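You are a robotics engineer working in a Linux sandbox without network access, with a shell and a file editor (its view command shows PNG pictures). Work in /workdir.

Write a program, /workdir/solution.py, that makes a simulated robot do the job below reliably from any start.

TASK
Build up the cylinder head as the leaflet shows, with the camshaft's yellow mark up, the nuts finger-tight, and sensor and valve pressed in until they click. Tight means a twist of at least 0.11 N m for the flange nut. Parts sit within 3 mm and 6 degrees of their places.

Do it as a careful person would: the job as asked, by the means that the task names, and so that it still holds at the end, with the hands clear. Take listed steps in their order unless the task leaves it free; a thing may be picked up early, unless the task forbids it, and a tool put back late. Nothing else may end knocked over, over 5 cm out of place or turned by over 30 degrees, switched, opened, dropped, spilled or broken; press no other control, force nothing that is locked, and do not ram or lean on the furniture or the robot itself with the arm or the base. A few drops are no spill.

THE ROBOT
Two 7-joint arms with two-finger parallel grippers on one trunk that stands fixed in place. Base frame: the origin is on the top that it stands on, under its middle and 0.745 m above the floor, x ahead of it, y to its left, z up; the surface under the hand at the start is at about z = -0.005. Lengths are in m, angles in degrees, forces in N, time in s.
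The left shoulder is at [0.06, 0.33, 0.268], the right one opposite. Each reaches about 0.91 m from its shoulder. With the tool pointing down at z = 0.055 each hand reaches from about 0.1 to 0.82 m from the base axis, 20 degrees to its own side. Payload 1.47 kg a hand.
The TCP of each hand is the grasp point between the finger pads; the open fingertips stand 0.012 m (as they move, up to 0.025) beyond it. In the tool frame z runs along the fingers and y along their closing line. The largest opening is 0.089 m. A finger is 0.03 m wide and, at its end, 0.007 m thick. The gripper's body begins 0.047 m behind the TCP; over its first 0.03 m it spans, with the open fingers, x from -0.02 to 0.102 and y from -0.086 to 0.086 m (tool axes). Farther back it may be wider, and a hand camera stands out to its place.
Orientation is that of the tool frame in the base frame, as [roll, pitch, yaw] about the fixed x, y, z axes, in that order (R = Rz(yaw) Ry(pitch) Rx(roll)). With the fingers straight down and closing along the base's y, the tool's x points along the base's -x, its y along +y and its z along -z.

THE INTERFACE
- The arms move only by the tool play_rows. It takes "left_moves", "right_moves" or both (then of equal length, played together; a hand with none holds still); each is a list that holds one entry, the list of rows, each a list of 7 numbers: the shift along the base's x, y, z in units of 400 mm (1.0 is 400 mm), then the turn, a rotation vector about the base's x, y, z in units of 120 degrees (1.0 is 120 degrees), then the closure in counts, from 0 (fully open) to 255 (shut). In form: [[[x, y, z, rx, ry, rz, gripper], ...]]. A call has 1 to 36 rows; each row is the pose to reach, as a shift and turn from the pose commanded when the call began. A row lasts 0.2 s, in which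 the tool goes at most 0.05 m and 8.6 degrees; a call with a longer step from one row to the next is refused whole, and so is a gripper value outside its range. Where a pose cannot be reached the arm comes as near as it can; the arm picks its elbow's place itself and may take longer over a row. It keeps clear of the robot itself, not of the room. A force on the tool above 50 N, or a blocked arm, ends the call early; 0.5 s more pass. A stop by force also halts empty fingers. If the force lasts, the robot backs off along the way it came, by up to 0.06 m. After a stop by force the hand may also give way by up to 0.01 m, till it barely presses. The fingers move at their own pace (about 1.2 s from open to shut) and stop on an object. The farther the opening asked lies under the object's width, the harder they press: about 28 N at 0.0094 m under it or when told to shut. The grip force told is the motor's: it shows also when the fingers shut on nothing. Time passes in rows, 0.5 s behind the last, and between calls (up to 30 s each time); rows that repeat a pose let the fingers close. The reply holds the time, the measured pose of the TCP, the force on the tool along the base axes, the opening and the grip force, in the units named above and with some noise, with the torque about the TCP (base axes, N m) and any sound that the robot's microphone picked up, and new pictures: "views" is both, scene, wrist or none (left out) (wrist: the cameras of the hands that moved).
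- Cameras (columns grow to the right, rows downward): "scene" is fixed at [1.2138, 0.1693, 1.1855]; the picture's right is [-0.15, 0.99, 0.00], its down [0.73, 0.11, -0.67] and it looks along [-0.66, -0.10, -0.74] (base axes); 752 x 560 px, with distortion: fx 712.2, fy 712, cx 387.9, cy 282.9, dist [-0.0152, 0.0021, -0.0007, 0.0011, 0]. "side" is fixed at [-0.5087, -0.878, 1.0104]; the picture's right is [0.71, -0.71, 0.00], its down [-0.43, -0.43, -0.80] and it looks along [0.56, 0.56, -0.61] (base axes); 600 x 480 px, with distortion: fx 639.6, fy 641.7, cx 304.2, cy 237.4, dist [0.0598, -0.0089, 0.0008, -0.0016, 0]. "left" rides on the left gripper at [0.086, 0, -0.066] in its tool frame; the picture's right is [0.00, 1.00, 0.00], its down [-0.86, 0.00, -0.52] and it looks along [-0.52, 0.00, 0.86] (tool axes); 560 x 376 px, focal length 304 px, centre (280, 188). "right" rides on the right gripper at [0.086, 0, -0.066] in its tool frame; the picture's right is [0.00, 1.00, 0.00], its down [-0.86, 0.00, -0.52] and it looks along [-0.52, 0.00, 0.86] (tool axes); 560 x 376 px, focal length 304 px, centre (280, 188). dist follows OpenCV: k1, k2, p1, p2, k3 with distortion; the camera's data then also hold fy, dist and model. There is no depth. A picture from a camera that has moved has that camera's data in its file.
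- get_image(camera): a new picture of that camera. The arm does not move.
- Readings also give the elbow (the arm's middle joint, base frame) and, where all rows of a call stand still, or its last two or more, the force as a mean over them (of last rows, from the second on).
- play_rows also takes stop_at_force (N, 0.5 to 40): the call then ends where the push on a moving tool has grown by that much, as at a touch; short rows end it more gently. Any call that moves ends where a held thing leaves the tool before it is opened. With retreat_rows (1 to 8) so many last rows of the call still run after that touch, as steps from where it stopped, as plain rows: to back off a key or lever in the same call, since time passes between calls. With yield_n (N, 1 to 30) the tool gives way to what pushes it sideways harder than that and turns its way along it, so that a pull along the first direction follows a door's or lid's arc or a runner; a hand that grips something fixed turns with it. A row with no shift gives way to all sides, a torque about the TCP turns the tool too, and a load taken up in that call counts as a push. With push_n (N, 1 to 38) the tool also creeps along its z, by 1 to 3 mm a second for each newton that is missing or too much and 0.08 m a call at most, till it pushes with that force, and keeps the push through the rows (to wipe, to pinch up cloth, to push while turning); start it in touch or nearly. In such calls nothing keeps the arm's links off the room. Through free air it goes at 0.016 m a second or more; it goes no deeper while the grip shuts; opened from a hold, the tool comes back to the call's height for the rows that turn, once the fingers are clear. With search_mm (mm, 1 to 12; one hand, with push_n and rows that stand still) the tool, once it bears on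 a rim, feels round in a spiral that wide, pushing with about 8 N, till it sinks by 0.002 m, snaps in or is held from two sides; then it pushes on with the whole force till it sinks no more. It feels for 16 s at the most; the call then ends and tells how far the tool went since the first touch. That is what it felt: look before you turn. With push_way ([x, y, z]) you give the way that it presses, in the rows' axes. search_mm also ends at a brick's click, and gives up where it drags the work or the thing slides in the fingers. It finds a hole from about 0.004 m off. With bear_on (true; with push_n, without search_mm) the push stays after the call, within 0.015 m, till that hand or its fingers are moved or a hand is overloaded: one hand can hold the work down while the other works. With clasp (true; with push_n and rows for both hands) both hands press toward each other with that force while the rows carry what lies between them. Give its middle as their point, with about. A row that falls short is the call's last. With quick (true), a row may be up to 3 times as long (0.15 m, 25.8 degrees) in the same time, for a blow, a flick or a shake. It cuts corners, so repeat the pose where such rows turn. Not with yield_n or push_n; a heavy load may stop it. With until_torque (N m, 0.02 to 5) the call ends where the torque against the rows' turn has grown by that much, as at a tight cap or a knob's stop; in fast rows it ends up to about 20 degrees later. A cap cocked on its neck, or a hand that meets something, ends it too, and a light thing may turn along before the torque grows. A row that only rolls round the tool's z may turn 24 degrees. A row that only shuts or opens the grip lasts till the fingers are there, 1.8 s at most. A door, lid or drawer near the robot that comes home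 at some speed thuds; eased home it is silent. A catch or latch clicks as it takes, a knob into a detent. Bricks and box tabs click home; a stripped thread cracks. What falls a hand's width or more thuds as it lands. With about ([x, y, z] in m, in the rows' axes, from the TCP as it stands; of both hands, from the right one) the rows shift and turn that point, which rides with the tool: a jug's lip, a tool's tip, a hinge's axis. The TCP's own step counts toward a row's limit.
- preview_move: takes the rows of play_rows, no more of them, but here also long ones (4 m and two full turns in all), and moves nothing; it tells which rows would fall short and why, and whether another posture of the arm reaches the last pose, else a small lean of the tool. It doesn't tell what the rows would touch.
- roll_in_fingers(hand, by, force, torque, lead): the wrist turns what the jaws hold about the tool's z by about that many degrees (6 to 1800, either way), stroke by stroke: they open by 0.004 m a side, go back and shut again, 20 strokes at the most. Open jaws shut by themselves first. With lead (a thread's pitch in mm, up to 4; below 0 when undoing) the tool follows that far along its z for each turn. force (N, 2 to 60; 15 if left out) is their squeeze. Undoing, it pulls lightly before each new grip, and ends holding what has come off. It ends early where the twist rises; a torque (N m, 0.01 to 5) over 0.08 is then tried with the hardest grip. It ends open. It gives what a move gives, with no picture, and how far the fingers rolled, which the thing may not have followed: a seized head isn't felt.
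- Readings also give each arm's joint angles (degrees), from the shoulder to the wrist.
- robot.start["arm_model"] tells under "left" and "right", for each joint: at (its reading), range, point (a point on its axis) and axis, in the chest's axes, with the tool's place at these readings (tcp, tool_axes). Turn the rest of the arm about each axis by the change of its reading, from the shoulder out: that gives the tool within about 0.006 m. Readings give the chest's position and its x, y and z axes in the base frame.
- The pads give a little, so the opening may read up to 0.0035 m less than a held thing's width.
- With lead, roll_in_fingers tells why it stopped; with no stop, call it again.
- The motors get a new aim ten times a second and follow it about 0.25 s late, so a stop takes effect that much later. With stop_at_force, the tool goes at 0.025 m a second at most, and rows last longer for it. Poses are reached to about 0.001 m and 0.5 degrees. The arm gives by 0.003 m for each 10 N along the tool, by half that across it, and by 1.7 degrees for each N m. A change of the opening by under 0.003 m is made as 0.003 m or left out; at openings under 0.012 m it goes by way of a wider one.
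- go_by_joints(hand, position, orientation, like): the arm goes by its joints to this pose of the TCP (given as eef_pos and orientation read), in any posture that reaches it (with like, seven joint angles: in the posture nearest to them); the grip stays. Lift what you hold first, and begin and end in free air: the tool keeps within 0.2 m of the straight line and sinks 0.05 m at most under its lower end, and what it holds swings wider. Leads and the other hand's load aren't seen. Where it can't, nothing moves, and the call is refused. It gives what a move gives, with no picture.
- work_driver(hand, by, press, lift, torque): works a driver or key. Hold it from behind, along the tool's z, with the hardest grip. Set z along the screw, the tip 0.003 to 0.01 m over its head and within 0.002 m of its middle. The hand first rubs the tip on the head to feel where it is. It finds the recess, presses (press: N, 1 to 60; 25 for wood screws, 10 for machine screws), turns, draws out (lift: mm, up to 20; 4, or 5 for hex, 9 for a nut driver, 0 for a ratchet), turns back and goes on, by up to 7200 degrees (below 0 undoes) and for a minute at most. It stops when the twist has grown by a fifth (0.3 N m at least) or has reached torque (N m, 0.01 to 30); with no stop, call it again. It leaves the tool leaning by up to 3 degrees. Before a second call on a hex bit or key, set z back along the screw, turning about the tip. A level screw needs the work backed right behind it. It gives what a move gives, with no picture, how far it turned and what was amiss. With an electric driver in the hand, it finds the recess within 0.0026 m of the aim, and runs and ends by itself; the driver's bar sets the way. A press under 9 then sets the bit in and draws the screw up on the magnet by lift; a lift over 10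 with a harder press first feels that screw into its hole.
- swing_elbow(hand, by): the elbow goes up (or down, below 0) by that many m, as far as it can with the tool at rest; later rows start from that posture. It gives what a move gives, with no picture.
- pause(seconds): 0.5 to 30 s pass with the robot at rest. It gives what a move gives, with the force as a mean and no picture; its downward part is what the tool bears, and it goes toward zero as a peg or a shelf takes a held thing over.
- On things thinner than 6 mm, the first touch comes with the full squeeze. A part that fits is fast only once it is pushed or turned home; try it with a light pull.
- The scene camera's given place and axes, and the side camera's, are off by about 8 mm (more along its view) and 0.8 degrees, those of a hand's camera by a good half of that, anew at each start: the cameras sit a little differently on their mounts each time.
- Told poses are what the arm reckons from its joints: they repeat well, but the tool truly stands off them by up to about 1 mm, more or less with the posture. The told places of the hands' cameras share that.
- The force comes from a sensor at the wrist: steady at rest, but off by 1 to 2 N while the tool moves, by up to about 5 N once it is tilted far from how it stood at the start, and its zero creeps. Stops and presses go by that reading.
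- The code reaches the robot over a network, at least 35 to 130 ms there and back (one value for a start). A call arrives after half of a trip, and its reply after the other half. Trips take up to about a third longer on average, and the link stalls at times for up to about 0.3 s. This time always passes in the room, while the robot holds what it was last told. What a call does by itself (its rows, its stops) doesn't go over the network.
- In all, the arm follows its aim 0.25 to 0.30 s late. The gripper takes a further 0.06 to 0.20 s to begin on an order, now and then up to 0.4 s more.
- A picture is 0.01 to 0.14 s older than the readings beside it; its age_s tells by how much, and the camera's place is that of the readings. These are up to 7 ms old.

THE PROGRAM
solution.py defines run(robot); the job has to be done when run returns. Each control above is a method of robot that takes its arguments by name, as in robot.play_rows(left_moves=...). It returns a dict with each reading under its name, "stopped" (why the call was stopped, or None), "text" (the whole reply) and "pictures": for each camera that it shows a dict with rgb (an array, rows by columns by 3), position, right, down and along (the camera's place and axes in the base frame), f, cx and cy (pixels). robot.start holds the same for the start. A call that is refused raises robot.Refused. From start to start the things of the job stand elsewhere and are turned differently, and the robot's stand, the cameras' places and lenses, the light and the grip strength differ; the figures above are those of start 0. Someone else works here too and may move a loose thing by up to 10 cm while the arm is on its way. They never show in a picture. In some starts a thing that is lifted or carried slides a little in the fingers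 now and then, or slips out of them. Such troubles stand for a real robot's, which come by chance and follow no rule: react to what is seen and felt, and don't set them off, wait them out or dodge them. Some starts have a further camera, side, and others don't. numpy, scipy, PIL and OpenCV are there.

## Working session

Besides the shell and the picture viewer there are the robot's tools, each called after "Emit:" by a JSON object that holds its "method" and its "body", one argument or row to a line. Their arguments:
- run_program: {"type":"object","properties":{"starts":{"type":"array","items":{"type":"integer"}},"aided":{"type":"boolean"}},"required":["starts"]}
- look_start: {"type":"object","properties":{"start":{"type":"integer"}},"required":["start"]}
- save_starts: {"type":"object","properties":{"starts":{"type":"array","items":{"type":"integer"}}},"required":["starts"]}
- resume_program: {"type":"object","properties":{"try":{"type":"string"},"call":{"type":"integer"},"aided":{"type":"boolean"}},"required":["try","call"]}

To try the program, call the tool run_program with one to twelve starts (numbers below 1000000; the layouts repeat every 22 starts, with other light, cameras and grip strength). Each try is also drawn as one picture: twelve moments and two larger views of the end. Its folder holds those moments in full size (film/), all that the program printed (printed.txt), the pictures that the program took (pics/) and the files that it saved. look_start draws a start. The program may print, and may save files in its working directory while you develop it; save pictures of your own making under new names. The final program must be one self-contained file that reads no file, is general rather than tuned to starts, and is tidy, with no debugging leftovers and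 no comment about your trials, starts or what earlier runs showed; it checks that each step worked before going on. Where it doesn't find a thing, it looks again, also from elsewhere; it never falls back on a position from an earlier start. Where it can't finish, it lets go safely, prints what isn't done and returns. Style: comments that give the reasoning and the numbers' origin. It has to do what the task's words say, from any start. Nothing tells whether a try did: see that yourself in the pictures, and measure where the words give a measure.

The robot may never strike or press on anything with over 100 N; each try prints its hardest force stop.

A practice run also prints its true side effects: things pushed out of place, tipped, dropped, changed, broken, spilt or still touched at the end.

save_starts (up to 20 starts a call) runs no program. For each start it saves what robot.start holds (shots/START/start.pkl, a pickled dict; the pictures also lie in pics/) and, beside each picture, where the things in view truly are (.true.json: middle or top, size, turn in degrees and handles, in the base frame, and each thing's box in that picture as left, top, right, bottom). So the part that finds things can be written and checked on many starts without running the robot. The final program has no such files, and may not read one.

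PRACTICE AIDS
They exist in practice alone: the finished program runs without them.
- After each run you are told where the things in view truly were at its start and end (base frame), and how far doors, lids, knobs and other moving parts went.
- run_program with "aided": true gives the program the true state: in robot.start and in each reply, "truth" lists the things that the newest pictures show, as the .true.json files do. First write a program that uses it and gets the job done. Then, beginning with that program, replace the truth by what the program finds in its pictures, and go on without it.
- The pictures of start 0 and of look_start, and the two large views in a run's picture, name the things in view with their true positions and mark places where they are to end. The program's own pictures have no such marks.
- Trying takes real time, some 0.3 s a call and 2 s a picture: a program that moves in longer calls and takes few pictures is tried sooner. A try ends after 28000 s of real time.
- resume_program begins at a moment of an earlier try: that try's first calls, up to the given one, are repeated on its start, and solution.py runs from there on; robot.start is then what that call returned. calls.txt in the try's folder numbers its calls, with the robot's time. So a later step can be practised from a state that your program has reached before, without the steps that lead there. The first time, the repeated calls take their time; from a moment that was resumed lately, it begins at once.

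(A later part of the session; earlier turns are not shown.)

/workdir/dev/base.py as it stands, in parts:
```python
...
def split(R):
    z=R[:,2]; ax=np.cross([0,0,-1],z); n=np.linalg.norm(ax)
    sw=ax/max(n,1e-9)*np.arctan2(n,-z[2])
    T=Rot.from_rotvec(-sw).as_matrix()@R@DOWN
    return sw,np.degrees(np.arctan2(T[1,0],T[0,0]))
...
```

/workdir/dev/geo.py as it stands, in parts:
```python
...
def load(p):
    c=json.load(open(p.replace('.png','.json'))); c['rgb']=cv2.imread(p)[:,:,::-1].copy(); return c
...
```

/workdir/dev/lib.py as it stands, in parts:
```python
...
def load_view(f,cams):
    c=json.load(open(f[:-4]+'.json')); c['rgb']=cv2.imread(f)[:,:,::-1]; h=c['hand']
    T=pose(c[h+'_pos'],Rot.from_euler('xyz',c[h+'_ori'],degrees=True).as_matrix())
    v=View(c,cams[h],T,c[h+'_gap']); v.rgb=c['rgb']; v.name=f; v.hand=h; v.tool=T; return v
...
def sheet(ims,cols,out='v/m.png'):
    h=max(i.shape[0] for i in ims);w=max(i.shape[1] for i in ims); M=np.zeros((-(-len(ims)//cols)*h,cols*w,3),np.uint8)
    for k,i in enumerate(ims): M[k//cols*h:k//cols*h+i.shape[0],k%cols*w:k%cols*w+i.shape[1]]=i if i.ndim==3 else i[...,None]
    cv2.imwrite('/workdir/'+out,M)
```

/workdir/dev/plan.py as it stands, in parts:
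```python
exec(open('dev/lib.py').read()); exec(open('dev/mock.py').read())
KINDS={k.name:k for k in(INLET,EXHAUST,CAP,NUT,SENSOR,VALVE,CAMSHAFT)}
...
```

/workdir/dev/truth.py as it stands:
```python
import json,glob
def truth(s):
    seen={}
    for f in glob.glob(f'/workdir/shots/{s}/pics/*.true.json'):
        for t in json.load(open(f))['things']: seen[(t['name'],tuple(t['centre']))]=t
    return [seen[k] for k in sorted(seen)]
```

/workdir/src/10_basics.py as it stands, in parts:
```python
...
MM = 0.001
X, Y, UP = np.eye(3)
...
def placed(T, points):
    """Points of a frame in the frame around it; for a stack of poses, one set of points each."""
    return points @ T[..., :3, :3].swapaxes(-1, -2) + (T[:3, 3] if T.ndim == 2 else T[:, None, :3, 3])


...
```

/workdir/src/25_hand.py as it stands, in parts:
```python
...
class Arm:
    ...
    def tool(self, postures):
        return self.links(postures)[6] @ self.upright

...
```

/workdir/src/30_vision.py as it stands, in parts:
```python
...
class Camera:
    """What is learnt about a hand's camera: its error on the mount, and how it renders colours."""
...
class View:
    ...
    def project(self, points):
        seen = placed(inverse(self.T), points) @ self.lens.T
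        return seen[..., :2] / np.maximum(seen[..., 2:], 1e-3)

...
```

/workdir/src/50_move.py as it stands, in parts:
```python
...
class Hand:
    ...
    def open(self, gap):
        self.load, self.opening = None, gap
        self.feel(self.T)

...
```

View /workdir/runs/034_start9/film.png

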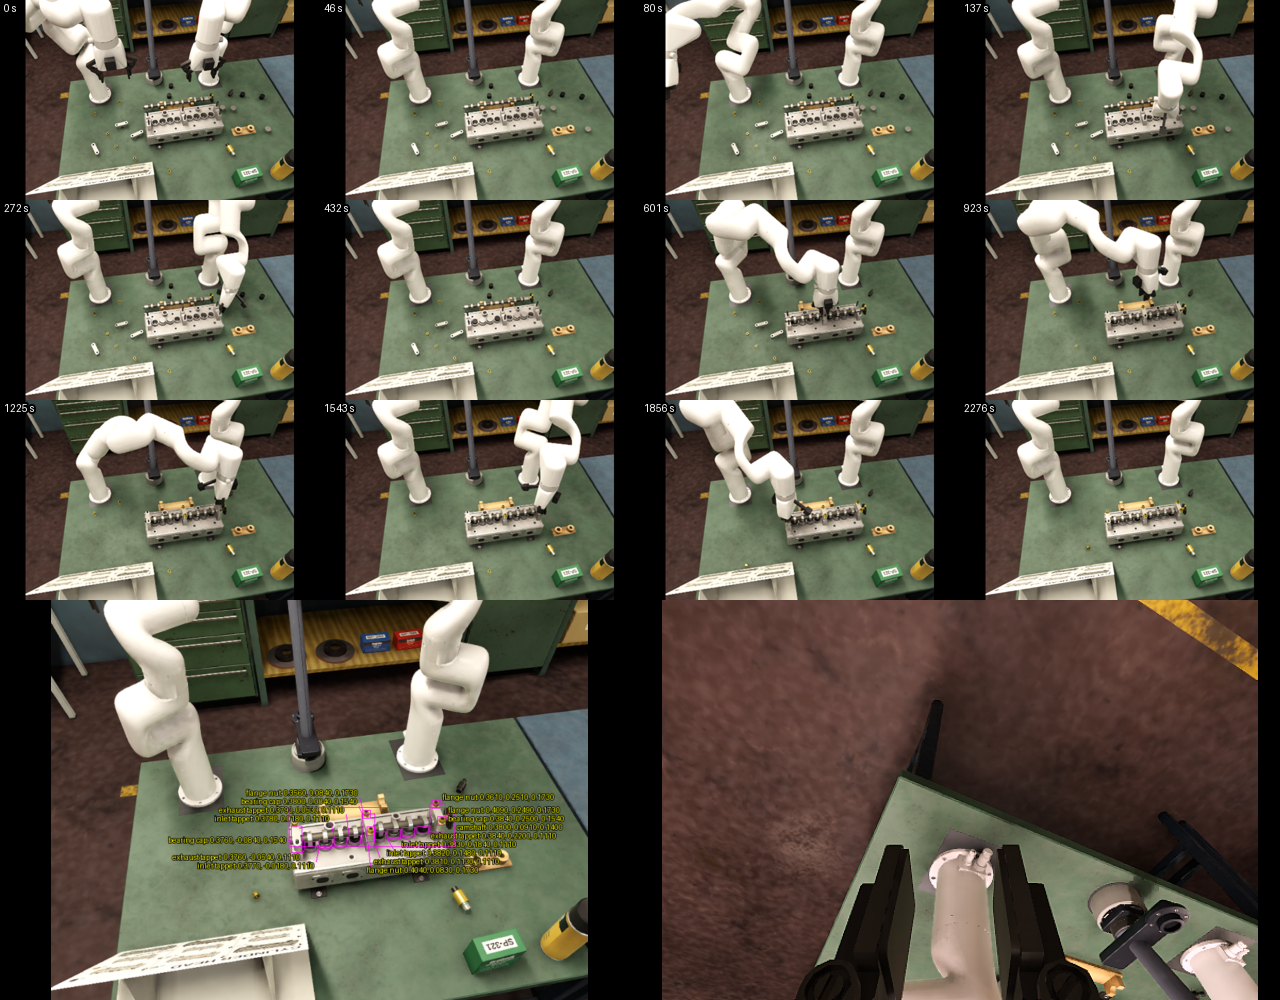

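```bash
cd /workdir && for s in 9 12 14 18; do stat -c '%y %n' runs/034_start$s/v000.png runs/034_start$s/state08.pkl runs/034_start$s/state17.pkl runs/034_start$s/log.txt | cut -c12-19,36-; done; grep -n -A200 'STATE 17' runs/034_start9/log.txt | cut -c1-190 | head -50; sed -n '/^69[0-9] /,/^708 /p' runs/034_start9/moves.txt | cut -c1-230
```

```text
03:13:23 runs/034_start9/v000.png
03:21:13 runs/034_start9/state08.pkl
03:41:52 runs/034_start9/state17.pkl
03:50:07 runs/034_start9/log.txt
03:13:21 runs/034_start12/v000.png
03:21:13 runs/034_start12/state08.pkl
03:40:32 runs/034_start12/state17.pkl
04:03:08 runs/034_start12/log.txt
03:13:21 runs/034_start14/v000.png
03:22:01 runs/034_start14/state08.pkl
03:40:58 runs/034_start14/state17.pkl
03:54:15 runs/034_start14/log.txt
03:13:20 runs/034_start18/v000.png
03:23:06 runs/034_start18/state08.pkl
03:52:07 runs/034_start18/state17.pkl
04:07:11 runs/034_start18/log.txt
194:[1761 c660] STATE 17 cpu 72
195-[1761 c660] install flange nut [399.5, -84.1, 172.2]
196-[1761 c660] pick flange nut [189.8, -362.6, 5.7] right yaw 9 lean -31 w 13.0 open 25.0
197-[1786 c670]    recognise flange nut v092 share 0.63 moved [-0.0, -0.0, 0.0] 17.0 deg 
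198-[1796 c678]    fit flange nut ['v093'] share 0.57 px 221 moved [-5.6, -1.9, -2.4] 4.8 deg
199-[1796 c678]    gap 0.0131
200-[1796 c678] lay_down [430.3, -201.8, 31.1] yaw -81 lean -31
201-[1806 c685] pick flange nut [430.0, -200.0, 5.7] right yaw 159 lean 0 w 13.0 open 25.0
202-[1816 c691]    recognise flange nut v094 share 0.55 moved [-1.4, 0.1, 0.0] 1.2 deg 
203-[1825 c699]    fit flange nut ['v095'] share 0.65 px 197 moved [2.6, -1.6, -3.5] 2.7 deg
204-[1825 c699]    gap 0.0131
205-[1829 c702]    fit flange nut ['v096'] share 0.63 px 197 moved [1.9, -1.0, -2.3] 2.9 deg
206-[1834 c706]    play_rows {'stop_at_force': 5} z 203.2 F [3.1, 1.3, -2.9] stopped in row 6 (right hand): the force on the tool changed by as muc
207-[1834 c706]    brought yaw 178 lean 0 off [-0.0, -0.3, 8.6] J [38.0, -8.0, -2.0, 130.0, -0.0, 58.0, -142.0]
208-[1856 c707]    roll_in_fingers {'by': 1000} z 204.1 F [0.6, -0.6, 0.6] the grip shut on nothing heard: thud
209-[1858 c708]    roll_in_fingers {'by': 1000} z 204.1 F [0.6, -0.7, 0.6] the jaws are shut, and hold nothing
210-[1860 c709]    roll_in_fingers {'by': 1000} z 204.1 F [0.6, -0.7, 0.5] the jaws are shut, and hold nothing
211-[1862 c710]    roll_in_fingers {'by': 1000} z 204.1 F [0.6, -0.6, 0.3] the jaws are shut, and hold nothing
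212-[1864 c711]    roll_in_fingers {'by': 1000} z 204.1 F [0.6, -0.7, 0.6] the jaws are shut, and hold nothing
213-[1867 c714] PRINT Setback: the nut did not run down tight.
214-[1867 c714] search [399.5, -84.1, 194.6]
215-[1878 c723] missing {} odd []
216-[1878 c723] install flange nut [399.5, -84.1, 172.2]
217-[1878 c723] pick flange nut [499.9, -311.0, 5.7] right yaw 178 lean -13 w 14.9 open 26.9
218-[1901 c730]    recognise flange nut v101 share 0.43 moved [4.1, 2.4, 0.0] 5.3 deg 
219-[1901 c730] PRINT Setback: the flange nut lies otherwise than it seemed.
220-[1901 c730] install flange nut [399.5, -84.1, 172.2]
221-[1901 c730] pick flange nut [504.0, -308.6, 5.7] right yaw 163 lean -16 w 13.0 open 25.0
222-[1921 c739]    recognise flange nut v102 share 0.33 moved [-1.2, -1.1, 0.0] 0.1 deg 
223-[1921 c739] PRINT Setback: the flange nut is not where it was seen.
224-[1921 c739] search [502.7, -309.8, 5.7]
225-[1940 c752] missing {} odd [('flange nut', [499.7, -308.7, 5.7], np.float64(-1.0))]
226-[1940 c752] install flange nut [399.5, -84.1, 172.2]
227-[1940 c752] pick flange nut [499.7, -308.7, 5.7] right yaw 178 lean -17 w 16.9 open 28.9
228-[1966 c761]    recognise flange nut v107 share 0.39 moved [5.1, -0.5, 0.0] 180.0 deg 
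229-[1966 c761] PRINT Setback: the flange nut lies otherwise than it seemed.
230-[1966 c761] install flange nut [399.5, -84.1, 172.2]
231-[1966 c761] pick flange nut [504.9, -309.3, 5.7] right yaw 178 lean -16 w 14.8 open 21.8
232-[1983 c769]    recognise flange nut v108 share 0.34 moved [0.6, 0.5, 0.0] 17.0 deg 
233-[1983 c769] PRINT Setback: the flange nut is not where it was seen.
234-[1983 c769] search [505.5, -308.7, 5.7]
235-[2000 c782] missing {} odd [('flange nut', [500.0, -308.6, 5.7], np.float64(-1.0))]
236-[2000 c782] install flange nut [399.5, -84.1, 172.2]
237-[2000 c782] pick flange nut [500.0, -308.6, 5.7] right yaw -173 lean -15 w 16.7 open 28.7
238-[2025 c791]    recognise flange nut v113 share 0.37 moved [3.4, 0.4, 0.0] 180.0 deg 
239-[2025 c791] PRINT Setback: the flange nut lies otherwise than it seemed.
240-[2025 c791] install flange nut [399.5, -84.1, 172.2]
241-[2025 c791] pick flange nut [503.4, -308.2, 5.7] right yaw 163 lean -18 w 13.2 open 20.2
242-[2054 c799]    recognise flange nut v114 share 0.28 moved [1.3, -2.1, 0.0] 0.8 deg 
243-[2054 c799] PRINT Setback: the flange nut is not where it was seen.
690 1815.1 play_rows right {} p[430.5, -200.0, 103.4] o[-180.0, 0.0, 159.1] F[0.6, -1.0, 0.5] M[0.14, 0.09, -0.01] g0.0252 J[7, -3, 13, 143, 1, 40, -141] None []
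691 1815.9 play_rows right {} p[430.4, -200.0, 103.2] o[-180.0, -0.1, 159.1] F[0.5, -0.9, 0.5] M[0.13, 0.08, -0.01] g0.0252 J[7, -3, 13, 143, 1, 40, -141] None []
692 1816.8 play_rows right {} p[428.2, -200.6, 103.3] o[180.0, -0.1, 157.6] F[0.4, -0.5, -0.2] M[0.08, 0.07, -0.01] g0.0252 J[7, -3, 13, 144, 1, 40, -139] None []
694 1820.7 play_rows right {'stop_at_force': 5} p[428.9, -199.5, 28.3] o[179.9, 0.3, 157.5] F[0.5, -0.7, 0.8] M[0.11, 0.09, 0.0] g0.0252 J[7, 9, 12, 146, -5, 26, -134] None []
695 1821.5 play_rows right {} p[428.9, -199.6, 28.3] o[-180.0, -0.2, 157.5] F[0.7, -0.6, 0.4] M[0.09, 0.1, -0.01] g0.0252 J[7, 9, 12, 145, -4, 26, -135] None []
696 1822.9 play_rows right {} p[428.9, -199.5, 28.3] o[-180.0, -0.2, 157.5] F[0.5, -0.6, 0.6] M[0.09, 0.07, -0.01] g0.0131 J[7, 9, 12, 145, -4, 26, -135] None []
698 1824.3 play_rows right {} p[428.4, -200.1, 68.0] o[-180.0, -0.2, 157.5] F[0.4, -0.7, 0.0] M[0.11, 0.06, -0.01] g0.0131 J[6, 2, 13, 145, -1, 33, -138] None []
699 1825.1 play_rows right {} p[428.5, -200.1, 67.8] o[-180.0, -0.2, 157.5] F[0.2, -0.7, 0.2] M[0.1, 0.04, -0.02] g0.0131 J[6, 2, 13, 145, -1, 33, -138] None []
700 1826.4 go_by_joints right {} p[428.5, -200.2, 128.2] o[180.0, -0.1, 157.6] F[0.4, -0.3, 0.4] M[0.05, 0.06, -0.01] g0.0131 J[6, -7, 13, 142, 2, 45, -140] None []
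701 1827.9 go_by_joints right {} p[399.6, -84.0, 270.5] o[179.9, 0.0, 178.7] F[0.7, -0.5, -0.3] M[0.09, 0.1, -0.01] g0.0131 J[38, -11, -2, 122, 0, 69, -142] None []
702 1828.7 play_rows right {} p[399.9, -84.4, 270.2] o[179.9, 0.0, 178.6] F[0.5, -0.6, -0.3] M[0.1, 0.08, -0.02] g0.0131 J[38, -11, -2, 122, 0, 69, -142] None []
704 1831.8 play_rows right {'stop_at_force': 5} p[399.9, -84.4, 211.1] o[179.9, 0.0, 178.1] F[0.7, -0.7, 0.6] M[0.11, 0.12, -0.02] g0.0131 J[38, -8, -2, 129, 0, 59, -142] None []
705 1832.6 play_rows right {} p[399.7, -84.2, 212.0] o[179.9, 0.0, 178.6] F[0.6, -0.7, 0.3] M[0.11, 0.09, -0.01] g0.0131 J[38, -8, -2, 129, 0, 60, -142] None []
706 1834.3 play_rows right {'stop_at_force': 5} p[399.5, -84.4, 203.2] o[-179.8, 0.1, 178.5] F[3.1, 1.3, -2.9] M[0.17, 0.1, -0.02] g0.0131 J[38, -8, -2, 130, 0, 58, -142] stopped in row 6 (right hand): the force on the tool change
707 1856.1 roll_in_fingers right {'by': 1000} p[396.7, -85.3, 204.1] o[179.7, 0.3, 58.3] F[0.6, -0.6, 0.6] M[0.1, 0.09, -0.02] g0.0 J[26, -9, 10, 130, 1, 58, -23] the grip shut on nothing ['heard: thud']
708 1858.2 roll_in_fingers right {'by': 1000} p[396.7, -85.3, 204.1] o[179.7, 0.3, 58.3] F[0.6, -0.7, 0.6] M[0.11, 0.1, -0.01] g0.0 J[26, -9, 10, 130, 1, 58, -23] the jaws are shut, and hold nothing []
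```

```bash
cd /workdir && for s in 9 12 14 18; do grep -A1000 'STATE 12' runs/034_start$s/log.txt | grep -B2 -A1 'brought' | cut -c1-150 | grep -v '^--' | head -24 | sed 's/stopped in row.*//; s/J \[.*//'; done; grep -m3 '^70[5-7]' runs/034_start9/calls.txt | cut -c1-600
```

```text
[750 c471]    fit flange nut ['v073'] share 0.56 px 189 moved [-2.5, 0.7, -1.2] 1.7 deg
[756 c475]    play_rows {'stop_at_force': 5} z 201.8 F [0.7, -0.4, 0.3] 
[756 c475]    brought yaw -2 lean 0 off [0.2, -0.2, 7.2] 
[817 c476]    roll_in_fingers {'by': 1000} z 198.3 F [0.3, -0.7, 0.0] 
[941 c498]    fit flange nut ['v076'] share 0.74 px 199 moved [0.9, -0.2, -2.2] 1.8 deg
[947 c502]    play_rows {'stop_at_force': 5} z 202.4 F [0.8, -1.0, 0.8] 
[947 c502]    brought yaw 178 lean 0 off [0.1, -0.1, 7.8] 
[1000 c503]    roll_in_fingers {'by': 1000} z 198.2 F [0.8, -0.5, 0.4] 
[1158 c549]    fit flange nut ['v081'] share 0.51 px 201 moved [-3.3, 0.1, -3.6] 2.9 deg
[1164 c553]    play_rows {'stop_at_force': 5} z 202.2 F [3.4, 1.2, -2.1] 
[1164 c553]    brought yaw -2 lean 0 off [1.7, -0.2, 7.6] 
[1226 c554]    roll_in_fingers {'by': 1000} z 199.0 F [0.7, -0.4, -0.2] 
[1389 c601]    fit flange nut ['v086'] share 0.59 px 185 moved [-2.0, 0.2, -2.0] 2.4 deg
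[1394 c605]    play_rows {'stop_at_force': 5} z 202.5 F [1.7, -0.1, -0.9] 
[1394 c605]    brought yaw -2 lean 0 off [0.5, -0.2, 7.9] 
[1457 c606]    roll_in_fingers {'by': 1000} z 199.4 F [1.5, 0.1, -1.1] 
[1606 c649]    fit flange nut ['v091'] share 0.59 px 188 moved [-0.4, 0.3, -1.6] 2.0 deg
[1612 c654]    play_rows {'stop_at_force': 5} z 203.5 F [1.9, -0.1, -1.2] 
[1612 c654]    brought yaw -17 lean 0 off [-0.1, -0.5, 8.9] 
[1673 c655]    roll_in_fingers {'by': 1000} z 199.4 F [1.6, 0.2, -1.5] 
[1829 c702]    fit flange nut ['v096'] share 0.63 px 197 moved [1.9, -1.0, -2.3] 2.9 deg
[1834 c706]    play_rows {'stop_at_force': 5} z 203.2 F [3.1, 1.3, -2.9] 
[1834 c706]    brought yaw 178 lean 0 off [-0.0, -0.3, 8.6] 
[1856 c707]    roll_in_fingers {'by': 1000} z 204.1 F [0.6, -0.6, 0.6] the grip shut on nothing heard: thud
[800 c522]    fit flange nut ['v076'] share 0.61 px 183 moved [0.1, -0.0, 0.3] 0.7 deg
[807 c526]    play_rows {'stop_at_force': 5} z 198.4 F [0.8, 0.0, -2.5] 
[807 c526]    brought yaw -3 lean 0 off [-0.1, -0.0, 8.1] 
[868 c527]    roll_in_fingers {'by': 1000} z 197.6 F [0.3, -0.7, -0.5] 
[992 c549]    fit flange nut ['v079'] share 0.59 px 191 moved [4.7, -1.3, -4.8] 1.9 deg
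[998 c553]    play_rows {'stop_at_force': 5} z 199.0 F [0.0, -0.4, -0.6] 
[998 c553]    brought yaw 162 lean 0 off [-0.6, 0.3, 8.7] 
[1060 c554]    roll_in_fingers {'by': 1000} z 195.9 F [-0.1, -0.3, -0.9] 
[1174 c576]    fit flange nut ['v082'] share 0.72 px 190 moved [2.0, 1.5, -3.6] 1.0 deg
[1180 c580]    play_rows {'stop_at_force': 5} z 199.3 F [0.3, 0.4, 0.2] 
[1180 c580]    brought yaw 177 lean 0 off [-0.1, 0.1, 9.0] 
[1234 c581]    roll_in_fingers {'by': 1000} z 195.4 F [0.4, -0.2, -0.5] 
[1392 c626]    fit flange nut ['v087'] share 0.69 px 184 moved [1.8, -0.2, -0.8] 2.0 deg
[1399 c630]    play_rows {'stop_at_force': 5} z 197.5 F [0.2, 0.2, 0.1] 
[1399 c630]    brought yaw 177 lean 0 off [0.1, 0.4, 7.2] 
[1451 c631]    roll_in_fingers {'by': 1000} z 193.8 F [0.3, -0.1, -0.5] 
[1603 c676]    fit flange nut ['v092'] share 0.60 px 199 moved [-1.3, -0.1, -2.4] 3.2 deg
[1609 c680]    play_rows {'stop_at_force': 5} z 198.2 F [0.4, 0.0, 0.1] 
[1609 c680]    brought yaw -3 lean 0 off [-0.4, 0.3, 7.9] 
[1670 c681]    roll_in_fingers {'by': 1000} z 194.6 F [0.3, -0.1, -0.4] 
[1823 c723]    fit flange nut ['v097'] share 0.61 px 185 moved [-1.7, -0.0, -1.5] 3.2 deg
[1829 c727]    play_rows {'stop_at_force': 5} z 198.2 F [0.7, -0.4, -0.1] 
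[1829 c727]    brought yaw -3 lean 0 off [0.6, 0.2, 7.9] 
[1891 c728]    roll_in_fingers {'by': 1000} z 194.1 F [0.6, -0.1, -0.5] 
[854 c529]    fit flange nut ['v082'] share 0.55 px 159 moved [-4.3, 1.0, -4.5] 5.3 deg
[861 c533]    play_rows {'stop_at_force': 5} z 195.0 F [0.3, 0.8, 0.6] 
[861 c533]    brought yaw -11 lean 0 off [0.4, 0.1, 7.7] 
[922 c534]    roll_in_fingers {'by': 1000} z 191.6 F [-0.2, 0.4, 0.0] 
[1046 c555]    fit flange nut ['v085'] share 0.63 px 162 moved [0.8, -0.3, -1.8] 1.6 deg
[1053 c559]    play_rows {'stop_at_force': 5} z 195.1 F [0.0, 0.6, 0.4] 
[1053 c559]    brought yaw -176 lean 0 off [-0.1, 0.1, 7.8] 
[1105 c560]    roll_in_fingers {'by': 1000} z 191.8 F [0.0, 0.4, -0.2] 
[1237 c586]    fit flange nut ['v088'] share 0.60 px 175 moved [-2.7, 0.1, -2.4] 1.0 deg
[1243 c590]    play_rows {'stop_at_force': 5} z 195.2 F [0.5, -0.2, 0.9] 
[1243 c590]    brought yaw 4 lean 0 off [0.7, -0.1, 7.9] 
[1305 c591]    roll_in_fingers {'by': 1000} z 192.2 F [0.0, 0.0, 0.8] 
[1418 c613]    fit flange nut ['v091'] share 0.59 px 181 moved [-1.6, -0.1, -2.4] 1.5 deg
[1424 c617]    play_rows {'stop_at_force': 5} z 195.7 F [-0.3, -0.5, 1.3] 
[1424 c617]    brought yaw 4 lean 0 off [0.1, -0.2, 8.4] 
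[1486 c618]    roll_in_fingers {'by': 1000} z 191.5 F [-0.4, -0.3, 1.0] 
[1636 c661]    fit flange nut ['v096'] share 0.60 px 172 moved [-2.6, -0.4, -0.9] 2.4 deg
[1643 c665]    play_rows {'stop_at_force': 5} z 195.7 F [0.2, -0.5, 1.4] 
[1643 c665]    brought yaw 4 lean 0 off [1.3, -0.3, 8.4] 
[1705 c666]    roll_in_fingers {'by': 1000} z 191.7 F [-0.9, 0.1, 1.3] 
[1888 c716]    fit flange nut ['v101'] share 0.60 px 160 moved [2.6, 0.2, -2.4] 1.6 deg
[1894 c720]    play_rows {'stop_at_force': 5} z 194.9 F [-0.1, 0.3, 1.0] 
[1894 c720]    brought yaw -176 lean 0 off [0.2, -0.1, 7.6] 
[1947 c721]    roll_in_fingers {'by': 1000} z 190.3 F [0.1, 0.3, 0.4] 
[1501 c897]    fit flange nut ['v126'] share 0.61 px 160 moved [0.6, -0.2, -2.1] 3.7 deg
[1507 c901]    play_rows {'stop_at_force': 5} z 196.8 F [-0.2, -0.3, 0.1] 
[1507 c901]    brought yaw -179 lean 0 off [-0.1, 0.0, 8.6] 
[1559 c902]    roll_in_fingers {'by': 1000} z 192.9 F [-0.7, -1.1, -0.4] 
[1676 c924]    fit flange nut ['v129'] share 0.66 px 160 moved [0.7, -0.2, -0.1] 3.6 deg
[1682 c928]    play_rows {'stop_at_force': 5} z 196.0 F [0.4, 0.6, -3.6] 
[1682 c928]    brought yaw -179 lean 0 off [-0.4, -0.1, 7.8] 
[1735 c929]    roll_in_fingers {'by': 1000} z 193.1 F [-0.3, -1.5, -0.3] 
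[1869 c951]    fit flange nut ['v132'] share 0.63 px 175 moved [-0.7, 0.1, -2.0] 1.9 deg
[1875 c955]    play_rows {'stop_at_force': 5} z 196.6 F [-0.1, -1.5, 0.1] 
[1875 c955]    brought yaw 1 lean 0 off [-0.3, 0.3, 8.4] 
[1936 c956]    roll_in_fingers {'by': 1000} z 192.8 F [-0.1, -1.5, -0.5] 
[2082 c983]    fit flange nut ['v135'] share 0.59 px 184 moved [-2.0, 0.4, -2.7] 1.4 deg
[2088 c987]    play_rows {'stop_at_force': 5} z 196.9 F [0.1, 0.8, 0.3] 
[2088 c987]    brought yaw 1 lean 0 off [0.4, -0.0, 8.7] 
[2150 c988]    roll_in_fingers {'by': 1000} z 191.7 F [-0.4, 0.8, -0.1] 
[2287 c1012]    fit flange nut ['v138'] share 0.58 px 175 moved [-0.5, 0.1, -0.2] 4.6 deg
[2293 c1016]    play_rows {'stop_at_force': 5} z 196.5 F [-0.7, -1.5, 0.3] 
[2293 c1016]    brought yaw 1 lean 0 off [0.2, -0.0, 8.3] 
[2354 c1017]    roll_in_fingers {'by': 1000} z 192.0 F [-0.4, -1.4, 0.0] 
705 1832.6 s play_rows
706 1834.3 s play_rows
707 1856.1 s roll_in_fingers
```

```bash
cd /workdir && cat > dev/crop.py <<'EOF'
# crop.py run size scale v101:x,y,z ... (point in mm; default: the load or the TCP)
exec(open('dev/lib.py').read())
run,size,scale=sys.argv[1],int(sys.argv[2]),int(sys.argv[3]); ims=[]; p=None
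for a in sys.argv[4:]:
    if '_' in a: run=a; continue
    n,*q=a.split(':'); f=f'/workdir/runs/{run}/v{int(n):03d}.png'; d=json.load(open(f[:-4]+'.json')); c=Camera(); c.mount=np.array(d['mount']); v=load_view(f,{d['hand']:c})
    if q: p=np.array(eval(q[0]))*MM if q[0] else None
    at=p if p is not None else (v.tool@np.array(d['load'][1]))[:3,3] if d['load'] else placed(v.tool,np.array([0,0,.02]))-.075*UP
    u=v.project(at); im=cv2.resize(cv2.getRectSubPix(v.rgb[:,:,::-1].copy(),(size,size),(float(u[0]),float(u[1]))),None,fx=scale,fy=scale,interpolation=cv2.INTER_CUBIC)
    cv2.putText(im,n,(3,15),0,.5,(0,255,255)); ims.append(im)
sheet(ims,max(1,min(len(ims),1500//(size*scale))))
EOF
python dev/crop.py 034_start9 62 4 94 95 96 101:501,-309,6 102 107 108 113 114 103 104 105; grep -A60 'c1038\] PRINT' runs/034_start18/log.txt | cut -c1-150 | head -30
```

```text
[2476 c1038] PRINT Setback: the flange nut slipped out of the fingers.
[2476 c1038] search [338.6, -91.5, 194.8]
[2489 c1049] missing {} odd []
[2489 c1049] install flange nut [428.5, -144.5, 165.8]
[2489 c1049] pick flange nut [323.6, -61.9, -0.7] left yaw -173 lean -12 w 13.0 open 25.0
[2522 c1060]    recognise flange nut v145 share 0.31 moved [1.0, 2.4, 0.0] 13.8 deg 
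[2522 c1060] PRINT Setback: the flange nut is not where it was seen.
[2522 c1060] search [324.7, -59.5, -0.7]
[2551 c1076] missing {} odd [('flange nut', [323.2, -59.9, 0.8], np.float64(-0.2))]
[2551 c1076] install flange nut [428.5, -144.5, 165.8]
[2551 c1076] PRINT Setback: no flange nut can be gripped.
[2551 c1076] install flange nut [428.5, -144.5, 165.8]
[2551 c1076] PRINT Setback: no flange nut can be gripped.
[2551 c1076] install flange nut [428.5, -144.5, 165.8]
[2551 c1076] pick flange nut [323.2, -59.9, 0.8] left yaw -179 lean -18 w 17.9 open 29.9
[2592 c1087]    recognise flange nut v150 share 0.32 moved [-0.2, -0.7, 0.0] 5.5 deg 
[2592 c1087] PRINT Setback: the flange nut is not where it was seen.
[2592 c1087] search [322.9, -60.6, 0.8]
[2622 c1103] missing {} odd [('flange nut', [323.9, -59.9, -0.7], np.float64(-1.0))]
[2622 c1103] install flange nut [428.5, -144.5, 165.8]
[2622 c1103] pick flange nut [323.9, -59.9, -0.7] right yaw -179 lean -17 w 16.9 open 28.9
[2643 c1109]    recognise flange nut v155 share 0.24 moved [2.0, -3.5, 0.0] 31.3 deg 
[2643 c1109] PRINT Setback: the flange nut is not where it was seen.
[2643 c1109] search [325.9, -63.4, -0.7]
[2660 c1120] missing {'flange nut': 1} odd []
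[2660 c1120] install flange nut [428.5, -144.5, 165.8]
[2660 c1120] survey 
[2800 c1195] missing {} odd [('flange nut', [322.1, -60.8, -0.7], np.float64(-1.0))]
[2800 c1195] pick flange nut [322.1, -60.8, -0.7] left yaw 166 lean -15 w 16.8 open 28.8
[2842 c1201]    recognise flange nut v192 share 0.24 moved [0.4, 0.9, 0.0] 180.0 deg 
```

View /workdir/v/m.png

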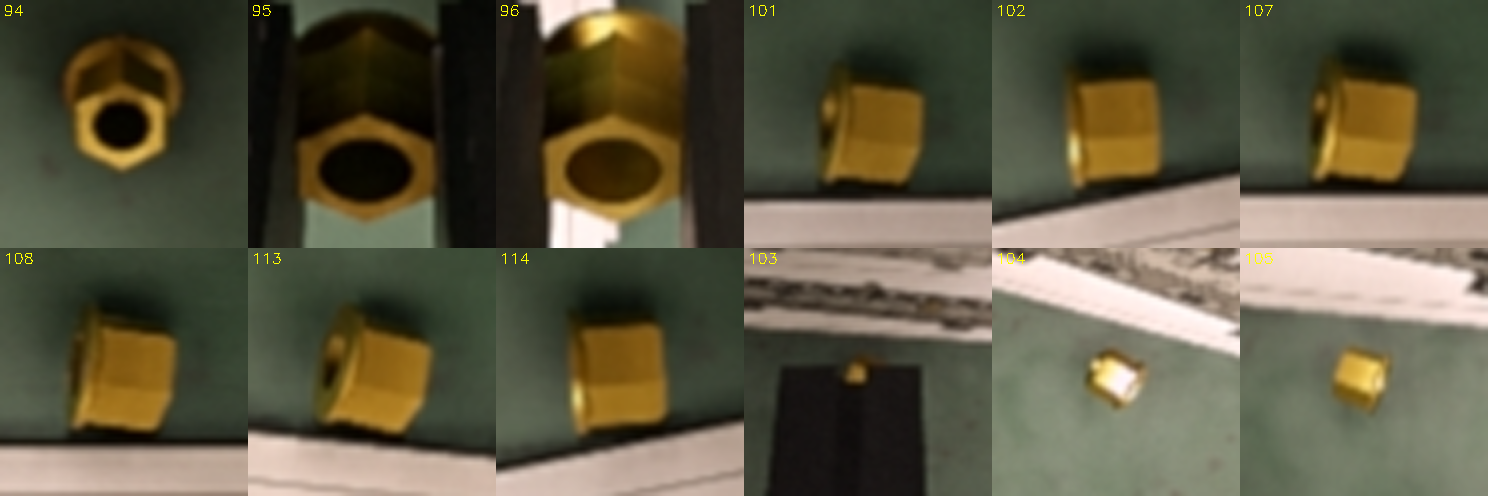

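```bash
cd /workdir; ls; wc -l src/*
```

```text
dev
pics
runs
shots
solution.py
src
start0
survey
v
  170 src/10_basics.py
  186 src/20_shapes.py
  158 src/25_hand.py
  146 src/30_vision.py
   79 src/35_fit.py
  114 src/40_find.py
   80 src/45_parts.py
  243 src/50_move.py
  121 src/60_grasps.py
  490 src/70_job.py
 1787 total
Run 014 (call 209): close pictures of sensor/valve. Resume replay costs ~0.55x sim time the first time. Tappets are buckets (hollow underside) -> after a drop, which end is up matters.
Sensor (mm along spigot dir): connector -30..-17.3 d15.5, body +-17.3 d27, spigot 17.3..34.7 d16.5; valve nipple -23.6..-11.1 d15.3, body +-11.1 d21.5, spigot ..29 d11.8; ring 4-5 mm from shoulder; spigots chamfered.
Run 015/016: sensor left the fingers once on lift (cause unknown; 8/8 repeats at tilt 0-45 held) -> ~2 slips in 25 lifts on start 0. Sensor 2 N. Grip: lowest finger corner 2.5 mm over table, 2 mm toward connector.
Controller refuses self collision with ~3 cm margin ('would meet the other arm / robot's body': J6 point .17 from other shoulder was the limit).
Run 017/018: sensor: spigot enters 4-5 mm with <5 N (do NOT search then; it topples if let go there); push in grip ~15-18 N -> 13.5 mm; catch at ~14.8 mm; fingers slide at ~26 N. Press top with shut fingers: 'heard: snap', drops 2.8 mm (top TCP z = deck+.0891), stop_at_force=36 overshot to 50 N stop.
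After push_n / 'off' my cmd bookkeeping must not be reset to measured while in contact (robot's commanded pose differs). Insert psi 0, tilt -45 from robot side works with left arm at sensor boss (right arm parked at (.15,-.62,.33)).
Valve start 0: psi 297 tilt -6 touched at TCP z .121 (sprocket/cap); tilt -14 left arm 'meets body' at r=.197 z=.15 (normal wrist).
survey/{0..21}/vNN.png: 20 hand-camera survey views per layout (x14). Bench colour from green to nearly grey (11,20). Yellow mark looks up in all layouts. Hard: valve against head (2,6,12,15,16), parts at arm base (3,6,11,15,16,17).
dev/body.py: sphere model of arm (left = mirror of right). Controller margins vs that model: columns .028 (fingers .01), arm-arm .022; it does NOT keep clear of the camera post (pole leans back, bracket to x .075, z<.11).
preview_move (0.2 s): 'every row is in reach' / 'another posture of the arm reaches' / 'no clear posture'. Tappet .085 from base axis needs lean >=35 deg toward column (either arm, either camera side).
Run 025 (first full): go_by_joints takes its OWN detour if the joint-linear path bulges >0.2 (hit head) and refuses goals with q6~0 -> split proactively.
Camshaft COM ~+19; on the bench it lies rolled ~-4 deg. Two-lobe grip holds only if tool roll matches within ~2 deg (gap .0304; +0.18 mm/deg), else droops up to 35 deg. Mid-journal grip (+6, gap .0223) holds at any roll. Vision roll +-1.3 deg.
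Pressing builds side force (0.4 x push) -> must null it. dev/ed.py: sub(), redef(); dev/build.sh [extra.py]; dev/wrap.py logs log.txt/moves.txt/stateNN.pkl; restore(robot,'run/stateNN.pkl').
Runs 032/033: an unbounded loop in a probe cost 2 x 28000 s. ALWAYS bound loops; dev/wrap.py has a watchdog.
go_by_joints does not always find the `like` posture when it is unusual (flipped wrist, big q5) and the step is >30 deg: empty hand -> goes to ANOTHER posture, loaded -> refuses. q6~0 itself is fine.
```

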